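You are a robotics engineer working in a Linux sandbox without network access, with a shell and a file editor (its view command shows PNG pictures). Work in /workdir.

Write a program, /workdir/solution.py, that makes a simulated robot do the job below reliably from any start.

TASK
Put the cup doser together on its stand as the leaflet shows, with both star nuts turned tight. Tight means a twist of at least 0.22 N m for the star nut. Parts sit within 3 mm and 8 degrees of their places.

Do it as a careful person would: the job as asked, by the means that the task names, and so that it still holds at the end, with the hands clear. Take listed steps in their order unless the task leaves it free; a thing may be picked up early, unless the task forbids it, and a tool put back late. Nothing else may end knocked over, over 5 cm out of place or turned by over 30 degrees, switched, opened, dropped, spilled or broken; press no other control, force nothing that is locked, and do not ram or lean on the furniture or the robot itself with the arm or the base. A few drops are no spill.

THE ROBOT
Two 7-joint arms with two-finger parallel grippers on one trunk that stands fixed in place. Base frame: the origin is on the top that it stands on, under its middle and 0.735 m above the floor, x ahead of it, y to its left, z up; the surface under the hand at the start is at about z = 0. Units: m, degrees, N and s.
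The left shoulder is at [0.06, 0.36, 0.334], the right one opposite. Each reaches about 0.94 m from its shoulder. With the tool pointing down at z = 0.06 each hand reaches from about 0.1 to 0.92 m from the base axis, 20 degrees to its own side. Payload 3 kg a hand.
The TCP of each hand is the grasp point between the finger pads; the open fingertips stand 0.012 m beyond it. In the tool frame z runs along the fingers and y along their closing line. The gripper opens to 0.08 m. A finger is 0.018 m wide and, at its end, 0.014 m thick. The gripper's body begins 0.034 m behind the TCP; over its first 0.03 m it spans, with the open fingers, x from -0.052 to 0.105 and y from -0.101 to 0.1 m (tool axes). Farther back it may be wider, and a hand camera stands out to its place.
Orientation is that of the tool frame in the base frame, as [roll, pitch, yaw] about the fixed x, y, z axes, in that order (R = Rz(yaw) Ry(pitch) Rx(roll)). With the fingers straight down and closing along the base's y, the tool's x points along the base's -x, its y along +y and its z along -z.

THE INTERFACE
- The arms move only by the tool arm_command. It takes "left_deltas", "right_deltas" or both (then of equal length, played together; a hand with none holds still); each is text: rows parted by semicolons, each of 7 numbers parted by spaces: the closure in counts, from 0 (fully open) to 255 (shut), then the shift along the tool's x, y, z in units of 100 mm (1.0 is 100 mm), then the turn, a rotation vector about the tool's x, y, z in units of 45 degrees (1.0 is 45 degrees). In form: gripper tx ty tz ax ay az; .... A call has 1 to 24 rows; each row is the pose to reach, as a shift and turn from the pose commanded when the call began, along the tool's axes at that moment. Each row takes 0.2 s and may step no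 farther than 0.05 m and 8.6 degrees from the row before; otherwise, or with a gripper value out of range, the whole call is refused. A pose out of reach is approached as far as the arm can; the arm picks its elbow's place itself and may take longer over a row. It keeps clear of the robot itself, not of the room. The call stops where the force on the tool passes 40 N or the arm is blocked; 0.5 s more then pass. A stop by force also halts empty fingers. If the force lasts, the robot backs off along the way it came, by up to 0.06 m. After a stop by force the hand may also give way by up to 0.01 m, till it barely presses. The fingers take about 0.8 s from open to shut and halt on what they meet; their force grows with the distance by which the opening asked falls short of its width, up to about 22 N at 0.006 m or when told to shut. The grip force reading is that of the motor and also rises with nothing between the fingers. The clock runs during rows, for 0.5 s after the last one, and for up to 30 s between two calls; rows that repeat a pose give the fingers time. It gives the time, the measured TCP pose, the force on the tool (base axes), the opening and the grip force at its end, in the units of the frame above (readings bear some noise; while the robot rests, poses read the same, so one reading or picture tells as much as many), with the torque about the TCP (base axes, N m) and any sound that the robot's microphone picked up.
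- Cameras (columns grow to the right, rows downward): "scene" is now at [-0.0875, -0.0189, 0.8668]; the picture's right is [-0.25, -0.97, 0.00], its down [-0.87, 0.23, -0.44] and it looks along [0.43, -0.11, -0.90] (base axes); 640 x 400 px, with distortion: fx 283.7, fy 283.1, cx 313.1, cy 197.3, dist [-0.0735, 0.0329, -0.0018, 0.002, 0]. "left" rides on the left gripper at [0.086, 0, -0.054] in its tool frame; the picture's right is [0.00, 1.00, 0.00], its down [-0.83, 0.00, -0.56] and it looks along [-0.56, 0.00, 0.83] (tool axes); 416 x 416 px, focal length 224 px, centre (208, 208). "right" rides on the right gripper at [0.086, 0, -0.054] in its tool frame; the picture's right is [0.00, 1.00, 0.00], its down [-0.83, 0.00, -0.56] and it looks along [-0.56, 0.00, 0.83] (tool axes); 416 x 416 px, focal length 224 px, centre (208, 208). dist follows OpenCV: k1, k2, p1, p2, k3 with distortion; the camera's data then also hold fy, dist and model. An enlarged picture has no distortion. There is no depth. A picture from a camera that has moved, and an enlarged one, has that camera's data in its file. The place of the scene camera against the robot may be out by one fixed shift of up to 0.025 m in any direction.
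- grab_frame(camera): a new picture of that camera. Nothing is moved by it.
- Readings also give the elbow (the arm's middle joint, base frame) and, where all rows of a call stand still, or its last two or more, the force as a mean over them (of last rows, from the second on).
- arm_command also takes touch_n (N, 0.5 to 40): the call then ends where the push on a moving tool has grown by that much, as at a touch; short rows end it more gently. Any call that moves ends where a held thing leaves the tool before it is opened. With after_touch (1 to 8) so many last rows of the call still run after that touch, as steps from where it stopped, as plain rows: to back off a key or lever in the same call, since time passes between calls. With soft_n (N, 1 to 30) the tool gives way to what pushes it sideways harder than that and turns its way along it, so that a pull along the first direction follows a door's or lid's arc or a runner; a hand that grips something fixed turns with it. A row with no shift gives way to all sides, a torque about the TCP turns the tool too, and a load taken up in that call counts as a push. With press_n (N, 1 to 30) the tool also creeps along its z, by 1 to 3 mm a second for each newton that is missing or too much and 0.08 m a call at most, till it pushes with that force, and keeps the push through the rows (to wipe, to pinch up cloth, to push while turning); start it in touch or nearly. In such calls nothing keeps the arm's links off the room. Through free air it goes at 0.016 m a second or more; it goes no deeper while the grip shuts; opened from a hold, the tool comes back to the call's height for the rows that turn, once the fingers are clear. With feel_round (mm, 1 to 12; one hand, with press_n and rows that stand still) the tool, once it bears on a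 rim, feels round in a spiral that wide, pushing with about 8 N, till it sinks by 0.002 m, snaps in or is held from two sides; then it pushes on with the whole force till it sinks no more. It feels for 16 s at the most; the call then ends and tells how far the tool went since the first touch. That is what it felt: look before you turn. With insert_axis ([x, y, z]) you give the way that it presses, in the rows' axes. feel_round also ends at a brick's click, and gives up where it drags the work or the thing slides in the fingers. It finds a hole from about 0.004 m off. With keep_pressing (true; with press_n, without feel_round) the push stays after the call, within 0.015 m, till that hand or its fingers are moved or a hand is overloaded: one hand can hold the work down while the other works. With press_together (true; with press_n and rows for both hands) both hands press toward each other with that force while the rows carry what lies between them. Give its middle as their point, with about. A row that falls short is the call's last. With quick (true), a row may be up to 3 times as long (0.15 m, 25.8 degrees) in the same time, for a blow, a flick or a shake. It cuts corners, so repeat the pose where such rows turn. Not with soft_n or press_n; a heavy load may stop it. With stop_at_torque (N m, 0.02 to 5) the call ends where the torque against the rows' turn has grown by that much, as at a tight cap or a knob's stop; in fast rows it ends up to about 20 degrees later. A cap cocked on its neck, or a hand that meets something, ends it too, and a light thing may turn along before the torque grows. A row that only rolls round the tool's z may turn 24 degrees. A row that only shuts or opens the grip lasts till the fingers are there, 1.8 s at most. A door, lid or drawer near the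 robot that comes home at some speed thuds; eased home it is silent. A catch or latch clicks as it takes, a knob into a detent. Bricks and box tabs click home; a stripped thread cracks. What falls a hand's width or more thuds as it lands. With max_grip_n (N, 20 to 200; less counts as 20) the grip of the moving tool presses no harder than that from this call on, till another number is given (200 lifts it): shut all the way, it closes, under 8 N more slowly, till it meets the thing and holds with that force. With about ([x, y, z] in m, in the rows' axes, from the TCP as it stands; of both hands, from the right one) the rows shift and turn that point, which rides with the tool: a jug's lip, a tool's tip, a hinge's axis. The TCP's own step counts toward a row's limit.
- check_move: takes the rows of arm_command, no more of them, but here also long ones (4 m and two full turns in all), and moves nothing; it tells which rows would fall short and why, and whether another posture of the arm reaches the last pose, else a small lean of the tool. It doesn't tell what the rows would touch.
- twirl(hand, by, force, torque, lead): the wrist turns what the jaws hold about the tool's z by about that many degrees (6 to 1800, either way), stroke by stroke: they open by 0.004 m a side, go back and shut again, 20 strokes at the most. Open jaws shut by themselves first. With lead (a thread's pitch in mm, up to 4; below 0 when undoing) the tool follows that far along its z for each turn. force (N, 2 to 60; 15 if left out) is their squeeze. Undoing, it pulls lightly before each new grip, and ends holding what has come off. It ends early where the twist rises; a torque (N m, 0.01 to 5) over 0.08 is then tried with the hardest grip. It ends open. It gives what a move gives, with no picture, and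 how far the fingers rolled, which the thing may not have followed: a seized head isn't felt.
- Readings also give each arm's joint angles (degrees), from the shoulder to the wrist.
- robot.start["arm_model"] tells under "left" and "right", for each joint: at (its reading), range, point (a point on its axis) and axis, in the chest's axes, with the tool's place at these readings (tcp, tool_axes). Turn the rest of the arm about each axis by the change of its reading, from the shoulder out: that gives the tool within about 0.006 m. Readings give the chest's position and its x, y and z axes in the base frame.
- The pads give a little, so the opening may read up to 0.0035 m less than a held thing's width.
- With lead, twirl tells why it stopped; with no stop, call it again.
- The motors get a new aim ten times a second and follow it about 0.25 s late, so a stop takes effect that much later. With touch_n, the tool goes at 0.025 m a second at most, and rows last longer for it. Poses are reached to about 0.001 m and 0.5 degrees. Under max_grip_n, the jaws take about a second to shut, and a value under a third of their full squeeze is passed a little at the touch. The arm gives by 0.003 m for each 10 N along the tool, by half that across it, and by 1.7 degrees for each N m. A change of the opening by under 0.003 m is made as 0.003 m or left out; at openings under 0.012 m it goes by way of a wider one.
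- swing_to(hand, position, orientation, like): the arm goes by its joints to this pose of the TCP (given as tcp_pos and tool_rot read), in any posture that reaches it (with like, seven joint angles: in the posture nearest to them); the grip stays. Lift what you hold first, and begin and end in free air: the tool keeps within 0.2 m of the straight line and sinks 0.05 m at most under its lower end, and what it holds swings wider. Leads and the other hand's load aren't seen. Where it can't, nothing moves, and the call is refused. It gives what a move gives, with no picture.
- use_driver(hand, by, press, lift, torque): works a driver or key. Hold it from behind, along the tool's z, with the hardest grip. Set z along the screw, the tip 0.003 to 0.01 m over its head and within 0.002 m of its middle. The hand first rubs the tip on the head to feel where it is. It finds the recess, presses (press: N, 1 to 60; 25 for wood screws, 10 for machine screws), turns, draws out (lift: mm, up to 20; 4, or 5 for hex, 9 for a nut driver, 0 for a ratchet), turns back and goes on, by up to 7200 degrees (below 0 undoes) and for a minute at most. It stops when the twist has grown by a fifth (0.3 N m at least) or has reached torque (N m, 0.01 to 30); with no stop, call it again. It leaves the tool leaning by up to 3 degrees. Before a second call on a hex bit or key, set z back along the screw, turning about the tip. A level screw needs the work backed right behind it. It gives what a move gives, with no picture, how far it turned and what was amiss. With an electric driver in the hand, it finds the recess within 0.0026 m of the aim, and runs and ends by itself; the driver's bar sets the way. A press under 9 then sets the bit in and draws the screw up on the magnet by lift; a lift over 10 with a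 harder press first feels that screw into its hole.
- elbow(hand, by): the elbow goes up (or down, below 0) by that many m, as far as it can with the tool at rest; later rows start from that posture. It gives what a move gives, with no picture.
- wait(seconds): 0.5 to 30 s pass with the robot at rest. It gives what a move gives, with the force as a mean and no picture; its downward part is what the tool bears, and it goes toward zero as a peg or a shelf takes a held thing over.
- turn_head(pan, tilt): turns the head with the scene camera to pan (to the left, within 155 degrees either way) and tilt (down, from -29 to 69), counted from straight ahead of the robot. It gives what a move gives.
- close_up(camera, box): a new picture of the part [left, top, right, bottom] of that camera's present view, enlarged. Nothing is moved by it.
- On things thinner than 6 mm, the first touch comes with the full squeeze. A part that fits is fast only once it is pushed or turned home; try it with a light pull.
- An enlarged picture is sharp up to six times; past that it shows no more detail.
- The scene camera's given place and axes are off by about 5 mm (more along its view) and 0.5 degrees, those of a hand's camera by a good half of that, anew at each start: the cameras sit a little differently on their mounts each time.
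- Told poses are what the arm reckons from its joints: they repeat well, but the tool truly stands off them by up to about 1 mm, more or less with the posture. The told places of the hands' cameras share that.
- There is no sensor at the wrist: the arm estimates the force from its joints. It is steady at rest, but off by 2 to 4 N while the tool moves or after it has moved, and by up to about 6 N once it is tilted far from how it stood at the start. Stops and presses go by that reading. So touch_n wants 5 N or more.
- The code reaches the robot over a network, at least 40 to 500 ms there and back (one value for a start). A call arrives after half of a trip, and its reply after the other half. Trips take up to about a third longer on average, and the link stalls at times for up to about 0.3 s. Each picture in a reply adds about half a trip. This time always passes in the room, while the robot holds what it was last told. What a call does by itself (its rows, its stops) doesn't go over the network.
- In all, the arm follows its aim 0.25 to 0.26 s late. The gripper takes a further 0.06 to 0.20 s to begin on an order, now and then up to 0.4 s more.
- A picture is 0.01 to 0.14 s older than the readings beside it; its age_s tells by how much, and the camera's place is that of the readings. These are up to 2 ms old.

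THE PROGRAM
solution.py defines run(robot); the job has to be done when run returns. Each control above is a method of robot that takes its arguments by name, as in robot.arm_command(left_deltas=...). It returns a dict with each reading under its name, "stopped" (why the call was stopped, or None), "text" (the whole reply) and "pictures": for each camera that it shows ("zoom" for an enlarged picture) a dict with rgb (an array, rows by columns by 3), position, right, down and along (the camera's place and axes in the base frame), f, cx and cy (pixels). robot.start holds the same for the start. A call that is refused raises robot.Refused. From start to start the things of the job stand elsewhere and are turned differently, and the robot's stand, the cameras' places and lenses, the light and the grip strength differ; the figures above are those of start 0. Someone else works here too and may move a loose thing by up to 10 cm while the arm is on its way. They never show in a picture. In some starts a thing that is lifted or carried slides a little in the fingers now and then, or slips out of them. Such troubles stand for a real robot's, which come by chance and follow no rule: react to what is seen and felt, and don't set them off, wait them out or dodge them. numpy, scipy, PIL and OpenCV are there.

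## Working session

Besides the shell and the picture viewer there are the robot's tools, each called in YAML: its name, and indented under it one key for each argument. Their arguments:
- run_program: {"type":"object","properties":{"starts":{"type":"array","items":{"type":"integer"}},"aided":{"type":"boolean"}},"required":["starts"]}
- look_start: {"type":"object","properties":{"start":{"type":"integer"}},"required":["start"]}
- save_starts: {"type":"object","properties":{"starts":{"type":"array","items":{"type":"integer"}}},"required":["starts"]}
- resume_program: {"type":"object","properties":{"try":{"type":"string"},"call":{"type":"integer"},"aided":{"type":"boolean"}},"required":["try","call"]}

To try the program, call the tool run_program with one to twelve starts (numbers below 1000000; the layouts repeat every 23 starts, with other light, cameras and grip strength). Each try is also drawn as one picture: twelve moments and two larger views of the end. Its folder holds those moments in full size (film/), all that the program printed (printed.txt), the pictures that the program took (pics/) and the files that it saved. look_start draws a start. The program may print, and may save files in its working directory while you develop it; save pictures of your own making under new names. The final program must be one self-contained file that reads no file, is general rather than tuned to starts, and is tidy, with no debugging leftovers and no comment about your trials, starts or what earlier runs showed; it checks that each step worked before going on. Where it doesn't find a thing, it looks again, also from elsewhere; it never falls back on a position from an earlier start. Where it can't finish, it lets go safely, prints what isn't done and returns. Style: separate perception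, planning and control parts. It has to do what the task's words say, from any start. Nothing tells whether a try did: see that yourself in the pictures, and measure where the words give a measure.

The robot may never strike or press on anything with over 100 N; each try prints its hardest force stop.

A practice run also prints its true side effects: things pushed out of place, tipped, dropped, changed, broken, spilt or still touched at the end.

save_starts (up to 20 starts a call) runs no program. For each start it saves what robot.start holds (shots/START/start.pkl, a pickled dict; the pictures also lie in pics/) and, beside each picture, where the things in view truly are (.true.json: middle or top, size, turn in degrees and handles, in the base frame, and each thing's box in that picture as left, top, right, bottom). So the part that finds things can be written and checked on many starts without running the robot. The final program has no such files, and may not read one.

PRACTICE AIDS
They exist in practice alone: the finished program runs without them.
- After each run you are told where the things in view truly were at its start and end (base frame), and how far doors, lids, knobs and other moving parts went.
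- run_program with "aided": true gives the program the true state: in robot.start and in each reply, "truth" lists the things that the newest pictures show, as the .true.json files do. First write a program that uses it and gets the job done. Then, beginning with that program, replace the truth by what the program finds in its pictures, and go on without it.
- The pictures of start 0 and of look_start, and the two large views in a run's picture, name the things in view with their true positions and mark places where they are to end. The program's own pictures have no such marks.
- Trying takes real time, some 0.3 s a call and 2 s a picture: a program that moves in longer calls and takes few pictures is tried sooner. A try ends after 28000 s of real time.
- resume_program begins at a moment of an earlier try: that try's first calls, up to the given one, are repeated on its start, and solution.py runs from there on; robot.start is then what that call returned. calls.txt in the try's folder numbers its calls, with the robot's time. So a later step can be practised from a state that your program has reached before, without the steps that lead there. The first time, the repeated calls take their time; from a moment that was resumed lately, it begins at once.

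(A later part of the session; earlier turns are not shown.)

```bash
cd /workdir && cat src/p4_control.py
```

```text
# --------------------------------------------------------------------------------------
# Control
# --------------------------------------------------------------------------------------

class Setback(Exception):
    """A step did not work; the job draws back, looks again and takes another run at it."""
    weight = 1      # how many attempts it uses up


class Slip(Setback):
    """A part has left the fingers."""

    def __init__(self, kind, place):
        super().__init__(f'the {kind.name} slipped out of the fingers')
        self.place = place


class Failure(Setback):
    """A step did not work, even after all that could be done about it."""
    weight = 4


class OutOfReach(Setback):
    """The arm cannot go the way that was chosen."""
    weight = 0.25


class Link:
    """The robot, with its latest readings."""

    def __init__(self, robot):
        self.robot, self.readings = robot, robot.start

    def call(self, control, **arguments):
        try:
            reply = getattr(self.robot, control)(**arguments)
        except self.robot.Refused as refusal:
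            raise Setback(f'{control} was refused: {refusal}') from refusal
        if 'left_tcp_pos' in reply:
            self.readings = reply
        return reply

    def close_up(self, camera, box):
        reply = self.call('close_up', camera=camera, box=[int(side) for side in box])
        return Picture.from_reply(reply['pictures']['zoom'])


def closure_for(opening):
    return int(np.clip(round(255 * (1 - opening / 0.08)), 0, 255))


class Arm:
    VIEW, FOCAL = 416, 224
    ROWS = 22

    def __init__(self, link, side):
        self.link, self.side, self.chain = link, side, Chain(side)
        self.closure = closure_for(self.width)
        self.commanded = self.pose      # rows count from this pose
        self.mount = None               # how the camera truly sits, once that has been measured
        self.load = None                # the part between the fingers, in the tool frame
        self.shut_width = 0.0

    def reading(self, name):
        return self.link.readings[f'{self.side}_{name}']

    @property
    def pose(self):
        return make_pose(self.reading('tcp_pos'), Rotation.from_euler('xyz', self.reading('tool_rot'), True).as_matrix())

    @property
    def height(self):
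        return self.reading('tcp_pos')[2]

    @property
    def stopped(self):
        return bool(self.link.readings.get('stopped'))

    @property
    def joints(self):
        return np.array(self.reading('joint angles'))

    @property
    def width(self):
        return self.reading('width')

    @property
    def parked(self):
        return apart(self.pose, self.chain.forward(PARKED)[0])[0] < 0.03

    @property
    def riders(self):
        return [hand_at(self.width)] + ([self.load] if self.load else [])

    @property
    def carried(self):
        return self.load.moved(self.pose @ self.load.pose)

    @property
    def fingers(self):
        """What of the hand can hide things from its own camera."""
        return Body(Shape(*hand_at(self.width).shape.blocks[:7]), self.pose)

    def act(self, control, **arguments):
        """A control that finds its own way, after which the tool is commanded to where it stands."""
        reply = self.link.call(control, hand=self.side, **arguments)
        self.commanded = self.pose
        return reply

    def deltas(self, poses):
        """Poses as rows. Their turns run on past half a turn, so that each is reached the short way from the last."""
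        rows, turned = [], np.zeros(3)
        for step in inverse(self.commanded) @ np.array(poses):
            vector = rotation_vector(step)
            turned = min(vector, vector * (1 - 360 / (np.linalg.norm(vector) + 1e-9)),
                         key=lambda option: np.linalg.norm(option - turned))
            rows.append(f'{self.closure} ' + ' '.join(f'{number:.5f}' for number in (*step[:3, 3] / 0.1, *turned / 45)))
        return {f'{self.side}_deltas': ';'.join(rows)}

    def can_follow(self, way):
        """Asks the robot whether the arm would get through the poses."""
        sample = way[::-int(np.ceil(len(way) / self.ROWS))][::-1]
        return f'{self.side} hand would fall short' not in self.link.call('check_move', **self.deltas(sample))

    def rows(self, poses, **options):
        """Plays poses, one to a row. Tells whether the tool got to the last without being stopped."""
        self.link.call('arm_command', **self.deltas(poses), **options)
        arrived = not self.stopped and close(self.pose, poses[-1], 6 * MM, 2.5)
        self.commanded = blend(poses[-1], self.pose, 0.3) if arrived else self.pose
        self.check_load()
        return arrived

    def follow(self, way, **options):
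        """Plays any number of poses, catching up where the tool falls a little short. Tells whether it got through."""
        for first in range(0, len(way), self.ROWS):
            part = way[first:first + self.ROWS]
            goal = part[-1]
            if not self.rows(part + [goal], **options):
                if self.stopped or not close(self.pose, goal, 0.04, 10):
                    return False
                if not self.rows(between(self.pose, goal, 0.01, 3) + [goal], **options):
                    return False
        return True

    def move(self, *poses, step=0.02, **options):
        """Goes along straight lines through the poses. Tells whether it got there."""
        return self.follow([pose for a, b in zip([self.commanded, *poses], poses) for pose in between(a, b, step, 7)],
                           **options)

    def go(self, *poses, step=0.02, **options):
        if not self.move(*poses, step=step, **options):
            raise Setback(f'the {self.side} hand was stopped on its way')

    def rise_to(self, level):
        self.go(at_level(self.commanded, level))

    def settle(self, pose):
        """Goes to a nearby pose as exactly as the arm can."""
        for _ in range(3):
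            if not close(self.pose, pose, 0.35 * MM, 0.4):
                self.go(pose, step=0.01)

    def push_down(self, level, step, force, sway_about=None):
        """Lowers the tool toward a level until it meets a force, and leaves it resting there.

        With `sway_about`, it also turns to and fro about that pose's z axis.
        """
        drop = self.commanded[2, 3] - level
        way = between(self.commanded, shift(z=-drop) @ self.commanded, max(step, drop / self.ROWS), 7)
        if sway_about is not None:
            way = [sway_about @ turn(z=2 * np.sin(row * np.pi / 4)) @ inverse(sway_about) @ pose
                   for row, pose in enumerate(way)]
        self.rows(way + way[-1:], touch_n=force)
        if not self.stopped and self.height > level + 2 * MM:
            self.commanded = way[-1]
            self.rows([at_level(way[-1], self.height)] * 2)

    def feel_way_in(self):
        """Presses the load down on a rim and feels round until it sinks."""
        self.rows([self.commanded] * 3, press_n=8, feel_round=3, insert_axis=(-self.pose[2, :3]).tolist())
        self.commanded = self.pose

    def start_thread(self, degrees):
        """Turns the load clockwise on a stud without letting go. Tells whether a light pull then finds it caught."""
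        start = self.commanded
        self.rows([start @ turn(z=angle) for angle in np.arange(0, degrees + 1, 15)], press_n=5)
        resting = self.commanded = at_level(start @ turn(z=degrees), self.height)
        self.rows([shift(z=rise * MM) @ resting for rise in (2, 4, 6, 8, 8)])
        caught = self.height < resting[2, 3] + 2.5 * MM
        self.commanded = shift(z=8 * MM) @ resting
        self.rows([shift(z=2 * MM) @ resting] * 2)
        return caught

    def swing(self, stops):
        """Swings through postures, bringing the elbow along wherever rows leave it behind. Tells whether it got through."""
        postures = [self.joints]
        for stop in stops:
            swivels = self.chain.swivel(np.linspace(postures[-1], stop, 9))
            postures.extend(np.linspace(postures[-1], stop, 2 + int(np.ptp(swivels) / 15))[1:])
        for start, end in zip(postures, postures[1:]):
            way = self.chain.swing(start, end)
            if not self.can_follow(way):
                if not self.swing_to(self.chain.forward(end)[0], end):
                    return False
            elif not self.follow(way):
                raise Setback(f'the {self.side} arm was stopped on its way')
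            if np.linalg.norm(self.chain.forward(self.joints)[1][0] - self.chain.forward(end)[1][0]) > 0.07:
                self.straighten(end)
        return True

    def swing_to(self, pose, like):
        """Leaves it to the robot to go by the joints to a pose, in a posture like the given one. Tells whether it did."""
        try:
            self.act('swing_to', position=pose[:3, 3].tolist(), like=like.tolist(),
                     orientation=Rotation.from_matrix(pose[:3, :3]).as_euler('xyz', True).tolist())
        except Setback:
            return False
        self.check_load()
        return close(self.pose, pose, 0.01, 3)

    def retreat(self):
        """Goes to the parked posture where no way there is known, from above everything on the table."""
        self.move(at_level(self.commanded, max(self.height, 0.38)), touch_n=20)
        if not self.swing_to(self.chain.forward(PARKED)[0], PARKED):
            raise Setback(f'the {self.side} arm cannot get out of the way')

    def straighten(self, posture):
        """Brings the elbow to where a posture has it, in steps so small that the tool keeps its place."""
        start, pose = self.joints, self.pose
        stray = apart(self.chain.forward((start + posture) / 2)[0], self.chain.forward(start)[0])[0]
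        for like in np.linspace(start, posture, 2 + int(np.sqrt(stray / (6 * MM))))[1:]:
            if not self.swing_to(pose, like):
                break

    def open(self, opening):
        self.load = None
        if self.closure != closure_for(opening):
            self.closure = closure_for(opening)
            self.rows([self.commanded])

    def seize(self, part, width):
        """Shuts the fingers on a part. Tells whether they stopped at its width."""
        held = inverse(self.pose) @ part.pose
        self.closure = 255
        self.rows([self.commanded])
        self.shut_width = self.width
        if abs(self.width - width) < 5 * MM:
            self.load = part.moved(shift(y=-apply(held, part.shape.middle * (0, 0, 1))[1]) @ held)
        return self.load is not None

    def check_load(self):
        if self.load and self.width < self.shut_width - 0.009:
            kind, self.load = self.load.kind, None
            raise Slip(kind, self.pose[:2, 3])

    def look(self, points=None):
        """A picture from the hand's camera, enlarged to the given points."""
        box = [0, 0, self.VIEW, self.VIEW]
        if points is not None:
            offsets = apply(inverse(self.pose), points) - CAMERA
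            pixels = (self.VIEW / 2 + self.FOCAL * offsets @ np.c_[(0, 1, 0), np.cross(SIGHT, (0, 1, 0))]
                      / np.maximum(offsets @ SIGHT, 0.01)[:, None])
            half = np.clip(np.ptp(pixels, axis=0).max() / 2 + 14, 45, self.VIEW / 2)
            middle = np.clip((pixels.min(0) + pixels.max(0)) / 2, half, self.VIEW - half)
            corner = np.round(middle - half)
            box = [*corner, *np.minimum(corner + int(2 * half), self.VIEW)]
        picture = self.link.close_up(self.side, box)
        # The camera is placed by the tool's reading, so that what it sees is in the frame in which the arm moves.
        pose = make_pose(apply(self.pose, CAMERA), picture.pose[:3, :3])
        return picture.seen_from(pose if self.mount is None else pose @ self.mount)

    def twirl(self, degrees, lead, torque):
        """Screws on what is between the fingers. Gives the reason why that stopped early, if it did."""
        self.load = None
        reply = self.act('twirl', by=degrees, lead=lead, torque=torque)
        self.closure = closure_for(self.width)
        return reply['stopped']


class Head:
    VIEWS = [(0, 65), (-15, 60), (15, 60), (0, 50)]     # pan and tilt
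    SIZE, TILE = np.array([640, 400]), np.array([213, 133])

    def __init__(self, link):
        self.link, self.views = link, itertools.cycle(self.VIEWS)
        self.error = np.eye(4)      # from the told place of the camera to its true one

    def turn_to_next_view(self):
        pan, tilt = next(self.views)
        self.link.call('turn_head', pan=pan, tilt=tilt)

    def overview(self):
        return self.link.close_up('scene', (0, 0, *self.SIZE))

    def close_up(self, pixel):
        corner = np.clip(np.round(pixel - self.TILE / 2), 0, self.SIZE - self.TILE)
        return self.link.close_up('scene', (*corner, *corner + self.TILE))

    def tiles(self):
        pictures = [self.close_up(np.array([u, v])) for v in (141, 236) for u in (136, 258, 380, 502)]
        return [picture.seen_from(self.error @ picture.pose) for picture in pictures]
```

```bash
cd /workdir && head -c 29900 src/p5_task.py
```

```text
# --------------------------------------------------------------------------------------
# The job
# --------------------------------------------------------------------------------------

@dataclass
class Placing:
    """A load that is lined up over its seat."""
    arm: Arm
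    seat: Seat
    above: np.ndarray   # the tool's pose above the stand
    seated: float       # the tool's height with the part home
    short: float        # by how much the hand has to stay above that
    firm: bool = False  # whether the part was felt to be home: pressed down to its level, or screwed tight
    slipped: bool = False


class Job:
    ATTEMPTS = 8
    THREAD_PITCH = 1.25
    TORQUE = 0.4
    TOLERANCE = 2.8 * MM
    SPRING = 22 * MM    # how far the arm may give under a firm push
    # Where the hands look for missing parts: first where the robot hides the table from its head, then all over.
    LOOKOUTS = [(0.25, -0.7), (0.25, 0.7), (0.1, 0.0), (0.05, -0.2), (0.05, 0.2), (0.55, -0.7), (0.55, 0.7),
                *itertools.product((0.3, 0.6), (0.25, 0.0, -0.3))]
    # Shifts toward the camera's side for each try at a seat; that is the direction which a picture tells least well.
    NUDGES = np.array([-0.3, -1.1, 0.5]) * MM

    def __init__(self, robot):
        self.link = Link(robot)
        self.arms = {side: Arm(self.link, side) for side in ('left', 'right')}
        self.head = Head(self.link)
        self.workplace = Workplace()
        self.planner = Planner(self.workplace, self.arms)
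        self.placing = None
        self.drops = []         # where parts have slipped out since the last stocktaking
        self.wary = False       # whether parts that turn up are to be checked from nearby
        self.doubts = []

    # Getting about

    def travel(self, arm, way):
        """Brings an arm to the beginning of an approach. One that it cannot make is not chosen again."""
        self.park(*(other for other in self.arms.values() if other is not arm))
        self.planner.dead_ends.append((arm, way.poses[0]))
        if not self.swing(arm, way.posture):
            self.park(arm)
            if not self.swing(arm, way.posture):
                raise OutOfReach(f'there is no clear way for the {arm.side} arm')
        if not arm.can_follow(way.poses):
            arm.straighten(way.posture)
            if not arm.can_follow(way.poses):
                raise OutOfReach(f'the {arm.side} hand cannot go in that way')
        self.planner.dead_ends.pop()

    def swing(self, arm, posture):
        """Swings an arm to a posture. Tells whether there was a clear way."""
        stops = route(arm.chain, self.workplace.space(), arm.joints, posture, arm.riders)
        return stops is not None and arm.swing(stops)

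    def park(self, *arms):
        for arm in arms:
            if not arm.parked:
                if not self.swing(arm, PARKED):
                    arm.retreat()
                arm.straighten(PARKED)

    def withdraw(self):
        """Lifts the hands out from between the things on the table."""
        for arm in self.arms.values():
            tool, space = arm.pose, self.workplace.space()
            rise = next((rise for rise in np.arange(0, 0.14, 0.01) if tool[2, 3] + rise > 0.11
                         and space.tool_gap(shift(z=rise) @ tool, arm.riders, 0.03) > 0.015), 0.02)
            if rise > 0:
                arm.move(shift(z=rise) @ tool, touch_n=20)

    # Looking

    def survey(self):
        """Finds the stand and the leaflets, and measures the head's camera and one hand's against the stand."""
        workplace, head = self.workplace, self.head
        self.park(*self.arms.values())
        head.turn_to_next_view()
        overview = head.overview()
        found = find_stand(overview)
        if found is None:
            raise Setback('the stand was not found')
        seen = fit(head.close_up(overview.project(found.body.middle)), found.body,
                   Play((0.02, 0.02, 0.02), (0.3, 0.3, 5)), reach=6 * MM).body
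        workplace.stand = rough = levelled(seen)
        overview = overview.seen_from(rough.pose @ inverse(seen.pose) @ overview.pose)
        leaflets = workplace.leaflets = find_leaflets(overview)
        workplace.sides = find_sides(overview, rough)
        workplace.far_edge = find_far_edge(overview, rough, workplace.sides)
        self.calibrate(self.arms['right' if rough.pose[1, 3] > -0.1 else 'left'])
        head.error = workplace.stand.pose @ inverse(seen.pose)
        workplace.leaflets = [body.moved(workplace.stand.pose @ inverse(rough.pose) @ body.pose) for body in leaflets]
        workplace.sides += (workplace.stand.pose - rough.pose)[1, 3]
        workplace.far_edge += (workplace.stand.pose - rough.pose)[0, 3]

    def calibrate(self, arm):
        """Measures how a hand's camera sits by rolling the hand over the stand."""
        workplace, way = self.workplace, self.planner.calibration(arm)
        if way is None:
            raise Setback(f'the {arm.side} arm cannot reach the stand')
        self.travel(arm, way)
        views, stand = [], workplace.stand
        for index, pose in enumerate(way.poses[::3]):
            arm.go(*way.poses[max(0, 3 * index - 2):3 * index], pose)
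            picture, others = arm.look(), workplace.bodies(workplace.stand) + [arm.fingers]
            rough = locate(picture, stand, Play((0.02, 0.02, 0.005), (0.5, 0.5, 5)), others, 0.05,
                           [stand.pose @ turn(z=yaw) for yaw in range(-2, 3)])
            views.append(fit(picture, rough.body, Play((0.005, 0.005, 0.005), (1, 1, 1)), others))
            if views[-1].support < 0.4:
                raise Setback('the stand was not where it had been seen')
            stand = levelled(views[-1].body)
        arm.mount, workplace.stand = calibrate(views, stand)

    def ready(self, side):
        arm = self.arms[side]
        if arm.mount is None:
            self.calibrate(arm)
        return arm

    def look_at(self, place, distance):
        """Brings a hand's camera to where it sees the table around a place. Gives that arm, or None."""
        view = self.planner.view(place, distance)
        if view is None:
            return None
        arm = self.ready(view.side)
        self.travel(arm, view)
        return arm

    def zoom_in(self, arm, part, reach):
        """Finds a loose part, within `reach` of its place, in an enlarged picture."""
        around = np.vstack([part.surface + (*reach * unit(angle), 0) for angle in range(0, 360, 90)])
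        return self.workplace.sight(arm.look(around), part, [arm.fingers], reach)

    def examine(self, part):
        """Looks at a loose part from nearby, and forgets it if it is not there."""
        arm = self.look_at(part.middle, 0.22) or self.look_at(part.middle, 0.32)
        seen = self.zoom_in(arm, part, 0.015) if arm else part
        if seen:
            part.pose = seen.pose
        else:
            self.workplace.loose.remove(part)

    def add_parts(self, pictures, hiding=()):
        for part in self.workplace.discover(pictures, hiding):
            self.workplace.add(part, self.workplace.upset)
            if self.wary:
                self.examine(part)

    def take_stock(self):
        """Finds the loose parts, with the head and, while any is missing, with the hands' cameras."""
        workplace = self.workplace
        self.park(*self.arms.values())
        tiles = self.head.tiles()
        workplace.loose = [part for part in workplace.loose if still_there(part, tiles, workplace.bodies(part))]
        self.add_parts(tiles)
        for x, y in self.drops + self.LOOKOUTS:
            place = np.array([x, np.clip(y, *workplace.sides + (0.13, -0.13)), 0])
            if arm := workplace.missing() and self.look_at(place, 0.32):
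                self.add_parts([arm.look()], [arm.fingers])
        workplace.upset |= bool(workplace.missing())
        workplace.stale, self.wary, self.drops = False, True, []

    def review(self, arm, part):
        """Looks at a loose part and its neighbours from above, and checks that it is still there."""
        workplace, picture, hiding = self.workplace, arm.look(), [arm.fingers]
        gone = []
        for body in sorted(workplace.loose, key=lambda body: body is not part):
            if body is part or (apart(body.pose, part.pose)[0] < 0.2
                                and picture.edges(body, workplace.bodies(body) + hiding)[2] > 0.8):
                seen = None if body in workplace.unsure else workplace.sight(picture, body, hiding, 0.015)
                seen = seen or self.zoom_in(arm, body, 0.015)
                if seen:
                    body.pose = seen.pose
                else:
                    gone.append(body)
        if gone:
            workplace.loose = [body for body in workplace.loose if body not in gone]
            count = len(workplace.loose) + len(gone)
            for found in workplace.discover([picture], hiding):
                workplace.add(found, workplace.upset)
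            workplace.stale |= len(workplace.loose) < count
        if part in gone:
            raise Setback(f'the {part.kind.name} is no longer where it was')

    def measure_load(self, arm, picture):
        """Finds how the part sits between the fingers now."""
        tool, part = arm.pose, arm.carried
        others = [arm.fingers] + self.workplace.fixtures()[1:]
        axes, pads = tool[:3, :3], apply(tool, (0, 0, 0.007))
        firm = fit(picture, part, Play((1 * MM, 1 * MM, 0.25 * MM), (0.15, 0.25, 1.5), axes, pads), others)
        loose = Play((0.008, 1 * MM, 0.008), (1, 10, 8), axes, pads)
        slid = locate(picture, part, loose, others, 0.008)
        if max(firm.support, slid.support) < 0.55:
            slid = locate(picture, part, loose, others, 0.008,
                          [tool @ shift(z=0.007) @ turn(y=angle) @ shift(z=z * MM - 0.007) @ arm.load.pose
                           for angle in range(-48, 49, 6) for z in range(-12, 13, 4)])
        match = slid if slid.support > firm.support + 0.06 else firm
        arm.load = part.moved(inverse(tool) @ match.body.pose)
        return match.support > 0.35

    def sight_seat(self, arm, picture, seat, play):
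        """Where a seat is, as this hand's camera sees it."""
        workplace = self.workplace
        base = workplace.base(seat)
        others = workplace.bodies(base) + [arm.fingers] + ([arm.carried] if arm.load else [])
        match = fit(picture, base, Play((play, play, 0.4 * MM), (0.05, 0.05, 1.5 if seat.on else 0.2)), others)
        if match.support < 0.3:
            return workplace.place(seat)
        workplace.take_sighting(seat, match.body)
        return match.body.pose @ seat.pose

    # Taking and putting down

    def take(self, part, plan):
        """Takes a loose part with the pick that `plan` gives for it. Gives the arm that holds it."""
        looking = None
        for _ in range(5):
            pick = plan(part)
            if pick is None:
                raise Setback(f'the {part.kind.name} cannot be gripped where it lies')
            arm = self.ready(pick.way.side)
            arm.open(pick.grip.opening)
            if arm is looking and close(arm.pose, pick.grip.poses[0], 0.02, 12):
                if self.grip(arm, pick):
                    return arm
            else:
                self.travel(arm, pick.way)
            self.review(arm, part)
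            looking = arm
        raise Setback(f'the {part.kind.name} could not be taken')

    def grip(self, arm, pick):
        """Goes down on a part, grips it and lifts it. Where that fails, the hand comes back up empty."""
        part, (above, near, around) = pick.part, pick.grip.poses
        seen = arm.move(above, near, touch_n=10) and self.zoom_in(arm, part, 5 * MM)
        blocked = not seen
        if seen:
            correction, expected, part.pose = seen.pose @ inverse(part.pose), part.pose, seen.pose
            if close(expected, seen.pose, 4 * MM, 8):
                near, around = correction @ near, correction @ around
                blocked = not arm.move(near, around, step=0.005, touch_n=8)
                if not blocked and arm.seize(part, pick.grip.width):
                    self.workplace.loose.remove(part)
                    arm.go(shift(z=3 * MM) @ around, shift(z=3 * MM) @ near, above)
                    return True
        if blocked:
            self.planner.dead_ends.append((arm, above))
        arm.open(pick.grip.opening)
        arm.go(near, above)
        return False

    def put_down(self, arm, seat):
        way = self.planner.set_down(arm, seat)
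        if way is None:
            raise Setback(f'there is no free spot for the {arm.load.kind.name}')
        self.travel(arm, way)
        if arm.move(way.poses[1], touch_n=10):
            arm.move(shift(z=-3 * MM) @ way.poses[2], step=0.0015, touch_n=5)
        part = arm.carried
        arm.open(arm.width + 0.014)
        self.workplace.add(at_rest(part), unsure=lean(part.pose) > 6)
        arm.go(way.poses[0])

    def relocate(self, part, seat):
        """Stands a part that cannot be brought to its seat as it lies on a free spot."""
        arm = self.take(part, self.planner.any_pick)
        self.measure_load(arm, arm.look(arm.carried.surface))
        self.put_down(arm, seat)

    def clear_ahead(self):
        """Moves those parts away now that the growing doser would shut in."""
        workplace = self.workplace
        if workplace.stale:
            self.take_stock()
        for part in list(workplace.loose):
            seat = last_seat(part.kind)
            if part in workplace.loose and np.linalg.norm(part.middle - workplace.stand.middle) < 0.3:
                if not grips(part, workplace.space(part, workplace.fitted_before(seat))) and self.planner.any_pick(part):
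                    self.relocate(part, seat)

    def make_room(self, part):
        """Has a closer look at a part that cannot be gripped, and moves its nearest neighbour away."""
        loose = self.workplace.loose
        self.examine(part)
        if part in loose and not self.planner.any_pick(part):
            distances = {other: np.linalg.norm(other.middle - part.middle) - other.shape.radius for other in loose}
            for other in sorted(loose, key=distances.get):
                if other is not part and distances[other] < 0.1 and self.planner.any_pick(other):
                    return self.relocate(other, last_seat(other.kind))
        return None

    def fetch(self, seat):
        """Gets a part for a seat into a hand that can bring it there."""
        workplace, planner = self.workplace, self.planner
        if workplace.stale or not any(part.kind is seat.kind for part in workplace.loose):
            self.take_stock()
        for moved in range(6):
            parts = [part for part in workplace.loose if part.kind is seat.kind]
            if not parts:
                raise Failure(f'no {seat.kind.name} was found')
            pick, makeshift = cheapest(planner.direct_pick(part, seat) for part in parts), None
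            if pick is None or (pick.way.cost > AWKWARD and not moved):
                makeshift = cheapest(planner.any_pick(part) for part in parts)
            if pick and not (makeshift and makeshift.cost + 12 < pick.way.cost):
                return self.take(pick.part, lambda part: planner.direct_pick(part, seat))
            if makeshift is None:
                self.make_room(parts[0])
                raise Setback(f'the {seat.kind.name} cannot be gripped where it lies')
            self.relocate(makeshift.part, seat)
        raise Setback(f'the {seat.kind.name} could not be stood where it can be fitted from')

    # Fitting

    def aim(self, arm, seat, play):
        """Looks at the load and its seat in one picture; gives the tool's pose that would seat it."""
        mouth = apply(self.workplace.place(seat), at_height(0.04 * unit(np.arange(0, 360, 45)), seat.depth))
        picture = arm.look(np.vstack([arm.carried.surface, mouth]) if seat.on else None)
        if not self.measure_load(arm, picture):
            return None
        place = self.sight_seat(arm, picture, seat, play)
        twist = heading(inverse(place) @ arm.carried.pose)
        if seat.kind.symmetry and seat.kind is not NUT:
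            twist = np.round(twist * seat.kind.symmetry / 360) * 360 / seat.kind.symmetry
        return place @ turn(z=twist) @ inverse(arm.load.pose)

    def line_up(self, arm, seat, nudge):
        """Brings the load just over its seat."""
        for _ in range(3):
            held = arm.load.pose
            way = held_squarely(arm.load) and self.planner.fitting(arm, seat, held, self.workplace.space())
            if not way:
                break
            place = self.workplace.place(seat)[2, 3]
            short = (way.poses[2] @ held)[2, 3] - place
            placing = self.placing = Placing(arm, seat, way.poses[0], way.poses[2][2, 3] - short, short)
            self.travel(arm, way)
            seated = self.aim(arm, seat, 1.5 * MM)
            if seated is None:
                break
            if close(held, arm.load.pose, 2.5 * MM, 2.5):
                placing.above = at_level(seated, arm.height)
                arm.go(placing.above, shift(z=seat.depth + 3 * MM) @ seated, touch_n=10)
                seated = self.aim(arm, seat, 0.6 * MM)
                if seated is not None and close(held, arm.load.pose, 3.5 * MM, 3.5):
                    arm.settle(shift(z=seat.depth + 2 * MM) @ seated @ shift(nudge))
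                    placing.seated = seated[2, 3]
                    return placing
                arm.go(placing.above)
        name, self.placing = arm.load.kind.name, None
        self.put_down(arm, seat)
        raise Setback(f'the {name} has to be gripped anew')

    def enter(self, placing, feel):
        """Lowers the load into the mouth of its seat; with `feel`, it feels for the way. Tells whether it went in."""
        arm, seat = placing.arm, placing.seat
        mouth = placing.seated + seat.depth
        entered = mouth - (3.5 if seat.on else 5.5) * MM
        arm.push_down(mouth - 8 * MM, 1 * MM, 6)
        if feel and arm.height > entered:
            arm.feel_way_in()
        return arm.height < entered

    def slide_home(self, placing):
        """Pushes the load down its shaft or hole. Tells whether it went far enough to be let go."""
        arm, seat = placing.arm, placing.seat
        lowest = placing.seated + placing.short
        if seat.on:
            self.centre_disc(arm, seat)
        goal, force = (lowest - self.SPRING, 22) if seat.kind.push_fit else (lowest, 14)
        arm.push_down(goal, 3 * MM, force)
        if seat.kind is CUP:
            return arm.height < lowest + 3 * MM
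        if arm.height > lowest + 5 * MM:
            axis = self.workplace.base(seat).pose if seat.on else self.workplace.place(seat)
            arm.push_down(max(goal, arm.height - 0.02), 1 * MM, force + 6, sway_about=axis)
            arm.push_down(goal, 3 * MM, force + 6)
        return arm.height < (placing.seated + seat.depth - 8 * MM if seat.kind.push_fit else lowest + 8 * MM)

    def centre_disc(self, arm, seat):
        """Turns a disc, by the part in its hole, to the middle of its play on the shaft."""
        stand = self.workplace.stand.pose
        x, y, _ = apply(inverse(stand), arm.carried.pose[:3, 3])
        error = (np.degrees(np.arctan2(y, x)) + 30) % 60 - 30
        if abs(error) > 0.7:
            arm.move(stand @ turn(z=-error) @ inverse(stand) @ arm.commanded, step=0.001, touch_n=6)

    def press_home(self, placing, height):
        """Presses a part that stands up to `height` too high down by its rim, with the fingertips."""
        arm, seat = placing.arm, placing.seat
        place = self.workplace.place(seat)
        on_rim = place[2, 3] + seat.kind.shape.height + FINGERTIP
        arm.go(at_level(arm.commanded, on_rim + height + 6 * MM))
        arm.go(shift(*place[:2, 3] - arm.commanded[:2, 3]) @ arm.commanded)
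        arm.open(seat.kind.width - (16 if seat.on else 9) * MM)
        arm.push_down(placing.seated + placing.short if placing.short > 1 * MM else on_rim - self.SPRING, 2 * MM, 28)
        placing.firm = arm.height < on_rim + 2 * MM
        arm.rise_to(on_rim + height + 6 * MM)
        arm.open(seat.kind.width + 2 * RELEASE)

    def screw_on(self, placing):
        """Sets a nut on its stud and starts it on the thread. Tells whether it has caught."""
        arm = placing.arm
        arm.push_down(placing.seated + placing.seat.depth - 8 * MM, 1 * MM, 6)
        return arm.start_thread(FIRST_TURN)

    def tighten(self, placing):
        """Runs the nut between the fingers down its stud, until the twist reaches the torque."""
        arm = placing.arm
        stops = (arm.twirl(900, self.THREAD_PITCH, self.TORQUE) for _ in range(4))
        placing.firm = 'rose to the torque' in next(filter(None, stops), '')
        arm.open(NUT.width + 0.014)

    def retighten(self, placing, height):
        """Goes down on a nut that is already on its stud, and tightens it."""
        arm, place = placing.arm, self.workplace.place(placing.seat)
        arm.open(NUT.width + 0.014)
        arm.go(shift(*place[:2, 3] - arm.commanded[:2, 3]) @ arm.commanded)
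        arm.go(at_level(arm.commanded, placing.seated + max(height, 0)), step=0.005, touch_n=10)
        self.tighten(placing)

    def height_over_seat(self, arm, seat, plainly=False):
        """Looks how far above its place a part stands; None if it is not to be seen there, or not `plainly`."""
        workplace, picture = self.workplace, arm.look()
        place = self.sight_seat(arm, picture, seat, 1 * MM)
        expected = part_at(seat.kind, place)
        others = workplace.bodies(expected) + [arm.fingers]
        starts = [shift(z=z) @ place @ turn(z=twist) for z in np.arange(0, seat.depth + 0.004, 0.004)
                  for twist in (range(0, 60, 15) if seat.kind is NUT else [0])]
        play = Play((0.4 * MM, 0.4 * MM, 0.01), (0.5, 0.5, 10))
        matches = [match for match in (fit(picture, expected.moved(start), play, others) for start in starts)
                   if match.support > 0.3 and match.body.pose[2, 3] > place[2, 3] - 6 * MM
                   and (not plainly or match.support > 0.42 and match.colour > 0.5 * seat.kind.share)]
        if not matches:
            return None
        match = max(matches, key=lambda match: match.support)
        twist = heading(inverse(place) @ match.body.pose) if seat.kind.symmetry else 0
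        workplace.fill(seat, twist)
        return match.body.pose[2, 3] - place[2, 3]

    def hover(self, placing):
        """Brings the hand that placed a part back above it."""
        arm = placing.arm
        if np.hypot(*(arm.pose - placing.above)[:2, 3]) < 0.03:
            return arm.rise_to(placing.above[2, 3])
        way = approach(arm.side, self.workplace.space(), [placing.above])
        if way is None:
            raise Setback(f'the {arm.side} hand cannot get back to the {placing.seat.kind.name}')
        return self.travel(arm, way)

    def inspect(self, placing):
        """How far above its place a placed part stands. One that is not seen there is looked for on the table."""
        seat, workplace = placing.seat, self.workplace
        workplace.questioned = None
        self.hover(placing)
        height = self.height_over_seat(placing.arm, seat, plainly=placing.slipped)
        if height is None:
            workplace.questioned, workplace.upset = seat, True
            self.take_stock()
            found = seat.kind not in workplace.missing()
            workplace.questioned, placing.slipped = None, False
            if found:
                del workplace.fitted[seat]
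                raise Setback(f'the {seat.kind.name} lies beside its seat')
            self.hover(placing)
            height = self.height_over_seat(placing.arm, seat)
        return height

    def confirm(self, placing):
        """Looks whether a part has gone all the way down, and presses or screws it home if it has not."""
        kind = placing.seat.kind
        for repairs in range(4):
            height, fast = self.inspect(placing), placing.firm or kind is not NUT
            if height is None and fast:
                self.doubts.append(f'the {kind.name} was not seen in its place')
                return
            height = height or 0
            allowed = max(self.TOLERANCE * (2 if placing.firm and repairs else 1), placing.short - kind.overlap)
            if fast and height < allowed:
                return
            if repairs < 3:
                (self.retighten if kind is NUT else self.press_home)(placing, height)
        raise Failure(f'the {kind.name} does not go home')

    def insert(self, arm, seat):
        """Sets the load in its seat, aiming anew each time that it catches."""
        for tries, nudge in enumerate(self.NUDGES, 1):
            placing = self.line_up(arm, seat, nudge)
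            if seat.kind is NUT:
                if self.screw_on(placing):
                    return placing
            elif self.enter(placing, feel=tries == len(self.NUDGES)) and self.slide_home(placing):
                return placing
            arm.rise_to(placing.above[2, 3])
        raise Setback(f'the {seat.kind.name} did not go in')

    def place_part(self, seat):
        """Fetches a part, sets it in its seat and lets go of it."""
        self.placing = None
        arm = next((arm for arm in self.arms.values() if arm.load), None)
        if arm and arm.load.kind is not seat.kind:
            self.put_down(arm, last_seat(arm.load.kind))
        if not (arm and arm.load):
            arm = self.fetch(seat)
        placing = self.insert(arm, seat)
        self.workplace.fill(seat)
        if seat.kind is NUT:
            self.tighten(placing)
        else:
            height = arm.height - placing.seated
            arm.open(seat.kind.width + 2 * RELEASE)
            if seat.kind.push_fit:
                self.press_home(placing, height + 6 * MM)

    def fit_part(self, seat):
        """Puts a part in its seat and checks it. One that slips out right over its seat may have dropped into it."""
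        if seat not in self.workplace.fitted:
            try:
                self.place_part(seat)
            except Slip as slip:
                if self.placing is None or np.hypot(*slip.place - self.placing.above[:2, 3]) > 0.015:
                    raise
                self.placing.slipped = True
                self.drops.append(slip.place)
                self.workplace.fill(seat)
                self.placing.arm.open(seat.kind.width + 2 * RELEASE)
        self.confirm(self.placing)
        self.planner.dead_ends.clear()

    # The whole

    def persist(self, step, *arguments):
        """Runs a step, and again after a setback, until it works or the attempts are used up."""
        spent, last = 0, None
        while True:
            try:
                if spent:
                    self.withdraw()
                return step(*arguments)
            except Setback as setback:
                if isinstance(setback, Slip):
                    self.workplace.stale = self.workplace.upset = True
                    self.drops.append(setback.place)
                if str(setback) == last and not isinstance(setback, OutOfReach):
                    self.planner.dead_ends.clear()
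                spent, last = spent + setback.weight, str(setback)
                if spent >= self.ATTEMPTS:
                    raise
                print(f'Trying again: {setback}.')

    def leave(self):
        for arm in self.arms.values():
            if arm.load:
                self.put_down(arm, last_seat(arm.load.kind))
        self.park(*self.arms.values())

    def run(self):
        try:
            self.persist(self.survey)
            self.persist(self.clear_ahead)
            for seat in SEATS:
                self.persist(self.fit_part, seat)
            print(f'All is fitted, but {" and ".join(self.doubts)}.' if self.doubts else 'The cup doser is assembled.')
        except Setback as setback:
            left = ', '.join(seat.kind.name for seat in SEATS if seat not in self.workplace.fitted)
            print(f'Not finished: {setback}. Still to be fitted: {left}.')
        try:
            self.withdraw()
            self.persist(self.leave)
        except Setback as setback:
            print(f'The arms could not be parked: {setback}.')


def run(robot):
    Job(robot).run()
```

```bash
cd /workdir && tail -c +29901 src/p5_task.py; cat ed.py; cat src/dev_tail.py | head -150
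```

```text
def sub(path,old,new,count=1):
    s=open(path).read(); assert s.count(old)>=1,(path,old[:70]); open(path,'w').write(s.replace(old,new) if count==0 else s.replace(old,new,count))
def between(path,start,end,new):
    s=open(path).read(); a=s.index(start); b=s.index(end,a) if end else len(s); open(path,'w').write(s[:a]+new+s[b:])
p1,p2,p3,p4,p5=[f'/workdir/src/{n}.py' for n in ('p1_geometry','p2_perception','p3_planning','p4_control','p5_task')]
dev='/workdir/src/dev_tail.py'


# ---- development only ----
import pickle, time, traceback, sys, builtins
np.set_printoptions(precision=4, suppress=True, linewidth=200)
LOG = dict(pics=[], fits=[], calls=[], stocks=[])
T0 = time.time(); LIMIT = 5000; _OUT = []; _NOTES = []
def _p(*a): _OUT.append(' '.join(map(str, (f'[{len(LOG["calls"])}]', *a))))
def print(*a, **k):
    _p('>>', *a)
    if not str(a[0]).startswith('CONFIRM'): _NOTES.append(_OUT[-1])
class TimeUp(Exception): pass
_call = Link.call
def call(self, control, **a):
    if self.readings['t'] > LIMIT + self.robot.start.get('t', 0): raise TimeUp()
    try: r = _call(self, control, **a)
    except Setback as e: _p('REFUSED', e, {k: np.round(v, 3) if isinstance(v, list) else v for k, v in a.items() if 'deltas' not in k}); raise
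    keep = {k: v for k, v in r.items() if k != 'pictures'}
    LOG['calls'].append((control, a, keep))
    opts = {k: v for k, v in a.items() if not k.endswith('deltas')}
    extra = {k: v for k, v in keep.items() if not k.startswith(('left_', 'right_', 'chest', 'head', 'text', 'stopped', 'left joints', 'right joints', 'truth', 'stops so far'))}
    extra.pop('stops so far', None)
    if control == 'twirl' or 'press_n' in a or (r.get('stopped') and not ('touch_n' in a and 'as much as was asked' in r['stopped'] and sys._getframe(2).f_code.co_name == 'push_down')) or 'stop_at_torque' in a:
        side = a.get('hand') or ('left' if 'left_deltas' in a else 'right')
        _p('  call', control, side, {k: v for k, v in opts.items() if k not in ('position', 'orientation', 'like', 'insert_axis', 'hand')}, 'stopped:', str(r.get('stopped')).split('; the commanded')[0], r.get(side + '_tcp_pos'), 'F', r.get(side + '_ft_force'), 'T', r.get(side + '_wrist_torque'), 'w', r.get(side + '_width'), extra)
    elif set(extra) - {'t', 'every row is in reach'} and control != 'close_up': _p('  extra', extra)
    return r
Link.call = call
def _keep(self, cam, p):
    p.index = len(LOG['pics'])
    LOG['pics'].append(dict(cam=cam, call=len(LOG['calls']), jpg=cv2.imencode('.png', p.rgb)[1], pose=p.pose, focal=p.focal, centre=p.centre))
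    return p
_look, _tiles, _ov = Arm.look, Head.tiles, Head.overview
Arm.look = lambda self, *a: _keep(self, self.side, _look(self, *a))
Head.tiles = lambda self: [_keep(self, 'scene', p) for p in _tiles(self)]
Head.overview = lambda self: _keep(self, 'scene', _ov(self))
def _name(b):
    return b.kind.name if b.kind else 'stand' if b.shape is STAND else 'leaflet' if b.shape is LEAFLET else 'trunk' if b.shape is TRUNK else ('fingers', 2 * (b.shape.blocks[0].outline.centre[1] - b.shape.blocks[0].outline.halves[1]))
def _wrap(name):
    f = globals()[name]
    def g(picture, body, play, others=(), *a, **k):
        m = f(picture, body, play, others, *a, **k)
        caller = sys._getframe(1).f_code.co_name
        if caller not in ('search', 'find_stand', '<genexpr>', '<listcomp>') and hasattr(picture, 'index'):
            d = (m.body.pose[:3, 3] - body.pose[:3, 3]) * 1000; rv = rotation_vector(m.body.pose @ inverse(body.pose))
            LOG['fits'].append(dict(pic=picture.index, caller=caller, how=name, name=_name(body), start=body.pose.copy(), pose=m.body.pose.copy(), support=m.support, play=vars(play), others=[(_name(o), o.pose.copy()) for o in others]))
            _p(f'  {name} p{picture.index} {caller} {_name(body)} sup {m.support:.2f} shown {m.shown:.2f}' + (f' col {m.colour:.2f}' if body.kind else ''), 'd', d.round(2), 'r', rv.round(2))
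        return m
    globals()[name] = g
_wrap('fit'); _wrap('locate')
def _trace(cls, name, show):
    f = getattr(cls, name)
    def g(self, *a, **k):
        _p(name, show(self, *a), f't={self.link.readings["t"]} real={time.time() - T0:.0f} cpu={time.process_time():.0f}')
        return f(self, *a, **k)
    setattr(cls, name, g)
def _desc(b): return f'{b.kind.name} {b.middle[:2].round(3).tolist()}' + (f' lean {lean(b.pose):.0f}' if lean(b.pose) > 1 else '')
_trace(Job, 'fit_part', lambda s, seat: f'==== {SEATS.index(seat)} {seat.kind.name}')
_trace(Job, 'grip', lambda s, arm, pick: f'{arm.side} {_desc(pick.part)} cost {pick.cost:.1f} tilt {180 - lean(pick.grip.poses[-1]):.0f} q {arm.joints}')
_trace(Job, 'relocate', lambda s, part, seat: _desc(part))
_trace(Job, 'put_down', lambda s, arm, seat: '')
_trace(Job, 'retighten', lambda s, p, h: h)
_trace(Job, 'press_home', lambda s, p, h: round(h * 1000, 1))
_trace(Job, 'take_stock', lambda s: '')
_trace(Arm, 'retreat', lambda s: 'RETREAT')
_trace(Job, 'line_up', lambda s, arm, seat, nudge: f'{arm.side} nudge {nudge * 1000:.1f} w {arm.width} held {arm.load.pose[:3, 3] * 1000}')
_hos = Job.height_over_seat
def height_over_seat(self, arm, seat, plainly=False):
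    h = _hos(self, arm, seat, plainly); _p('HEIGHT', seat.kind.name, h and round(h * 1000, 1), 'tcp', arm.height); return h
Job.height_over_seat = height_over_seat
_pd = Arm.push_down
def push_down(self, level, step, force, sway_about=None):
    _pd(self, level, step, force, sway_about); _p('  pushed', force, 'sway' if sway_about is not None else '', 'to', round(level * 1000, 1), 'at', round(self.height * 1000, 1), 'F', self.reading('ft_force'))
Arm.push_down = push_down
_st = Arm.start_thread
def start_thread(self, d):
    r = _st(self, d); _p('  caught', r, [(c[2][self.side + '_tcp_pos'][2], c[2][self.side + '_ft_force'][2]) for c in LOG['calls'][-4:]]); return r
Arm.start_thread = start_thread
_trace(Job, 'enter', lambda s, p: f'seated {p.seated * 1000:.1f} short {p.short * 1000:.1f}')
_trace(Job, 'screw_on', lambda s, p: f'seated {p.seated * 1000:.1f} q {p.arm.joints} held {p.arm.load.pose[:3, 3] * 1000}')
_cand = Workplace.candidates
def candidates(self, pictures, hiding, sought, supports):
    before = [(_name(b), b.pose.copy()) for b in self.bodies()]; missing = [k_.name for k_ in self.missing()]; found = []
    LOG['stocks'].append(dict(pics=[p.index for p in pictures], before=before, missing=missing, found=found)); t = time.process_time()
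    for b in _cand(self, pictures, hiding, sought, supports):
        found.append((b.kind.name, b.pose.copy())); yield b
    if sought: _p('  discover', [p.index for p in pictures], len(supports), [_desc(part_at(_KN[n], p)) for n, p in found], 'missing', [k.name for k in self.missing()], 'cpu', round(time.process_time() - t))
Workplace.candidates = candidates
_trace(Job, 'examine', lambda s, part: _desc(part))
_trace(Job, 'make_room', lambda s, part: _desc(part))
_sw = Arm.swing
def swing(self, stops):
    r = None
    try: r = _sw(self, stops); return r
    finally: _p('  swung', r, self.side, len(stops), self.joints, 'dq', (self.joints - stops[-1]).round(), 'elbow off %.3f' % np.linalg.norm(self.chain.forward(self.joints)[1][0] - self.chain.forward(stops[-1])[1][0]), 'err %.4f %.2f' % apart(self.pose, self.chain.forward(stops[-1])[0]))
Arm.swing = swing
_route = route
def route(chain, space, start, end, riders):
    t = time.process_time(); r = _route(chain, space, start, end, riders)
    if r is None: _p('  ROUTE exhausted', round(time.process_time() - t, 1), start.round(), end.round(), [round(float(clearance(chain, space, q, riders)), 4) for q in (start, end)])
    return r
_cal = calibrate
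def calibrate(views, stand):
    m, s = _cal(views, stand); _p('calibrated', m[:3, 3] * 1000, rotation_vector(m), s.pose[:3, 3], heading(s.pose)); return m, s
_tg = Job.tighten
def tighten(self, placing):
    _tg(self, placing); arm = placing.arm
    if not (PROBE and placing.firm): return
    arm.closure = 255; arm.rows([arm.commanded]); start = arm.commanded; arm.rows([start] * 4); p0, T0 = arm.pose, arm.reading('wrist_torque')[2]
    state = lambda: (round(heading(inverse(p0) @ arm.pose), 2), round(arm.reading('wrist_torque')[2] - T0, 2))
    arm.rows([start @ turn(z=0.25 * k) for k in range(1, 24)], stop_at_torque=0.3); why = self.link.readings.get('stopped'); a = state()
    arm.rows([start] * 4); _p('>> PROBE', arm.side, 'w', arm.width, a, 'back', state(), str(why)[:70]); arm.open(NUT.width + 0.014)
Job.tighten = tighten; PROBE = True
_KN = {k.name: k for k in KINDS}
STATES = {}
_fp = Job.fit_part
def fit_part(self, seat):
    w = self.workplace
    STATES[len(LOG['calls'])] = dict(t=self.link.readings['t'], seat=SEATS.index(seat), stand=w.stand.pose.copy(), leaflets=[l.pose.copy() for l in w.leaflets], loose=[(b.kind.name, b.pose.copy()) for b in w.loose],
        fitted={SEATS.index(s): p.copy() for s, p in w.fitted.items()}, sides=w.sides.copy(), drops=list(self.drops), far=w.far_edge, upset=w.upset, mounts={s: a.mount for s, a in self.arms.items()}, error=self.head.error, stale=w.stale,
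        loads={s: (a.load.kind.name, a.load.pose.copy(), a.shut_width) for s, a in self.arms.items() if a.load}, joints={s: a.joints for s, a in self.arms.items()})
    if seat not in w.fitted or self.placing: _fp(self, seat)
Job.fit_part = fit_part
def _restore(self, S):
    w = self.workplace
    w.stand = Body(STAND, S['stand']); w.leaflets = [Body(LEAFLET, p) for p in S['leaflets']]; w.loose = [part_at(_KN[n], p) for n, p in S['loose']]
    w.fitted = {SEATS[i]: p for i, p in S['fitted'].items()}; w.sides = S['sides']; w.far_edge = S.get('far', S['stand'][0, 3] + 0.38); self.wary = True; w.upset = S['upset']; self.drops = S.get('drops', []); self.head.error = S['error']; w.stale = S['stale']
    for s, a in self.arms.items(): a.mount = S['mounts'][s]
    for s, (n, p, width) in S['loads'].items(): a = self.arms[s]; a.load = part_at(_KN[n], p); a.shut_width = width; a.closure = 255
_run = run
def run(robot):
    if robot.start.get('t', 1) > 0:
        S = pickle.load(open('/workdir/resume.pkl', 'rb'))
        if 'left_tcp_pos' not in robot.start: robot.start = robot.wait(seconds=0.5)
        Job.survey = lambda self: _restore(self, S); Job.clear_ahead = lambda self: None
    try: _run(robot)
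    except TimeUp: print('TIME UP')
    except Exception: print(traceback.format_exc()[-700:])
    finally:
        LOG['states'] = STATES
        pickle.dump(LOG, open('log.pkl', 'wb')); _p('END real', round(time.time() - T0), 'cpu', round(time.process_time()))
        open('dev.txt', 'w').write('\n'.join(_OUT) + '\n'); builtins.print('\n'.join(n[:700] for n in _NOTES[-4:]), len(_NOTES), _OUT[-1])
```

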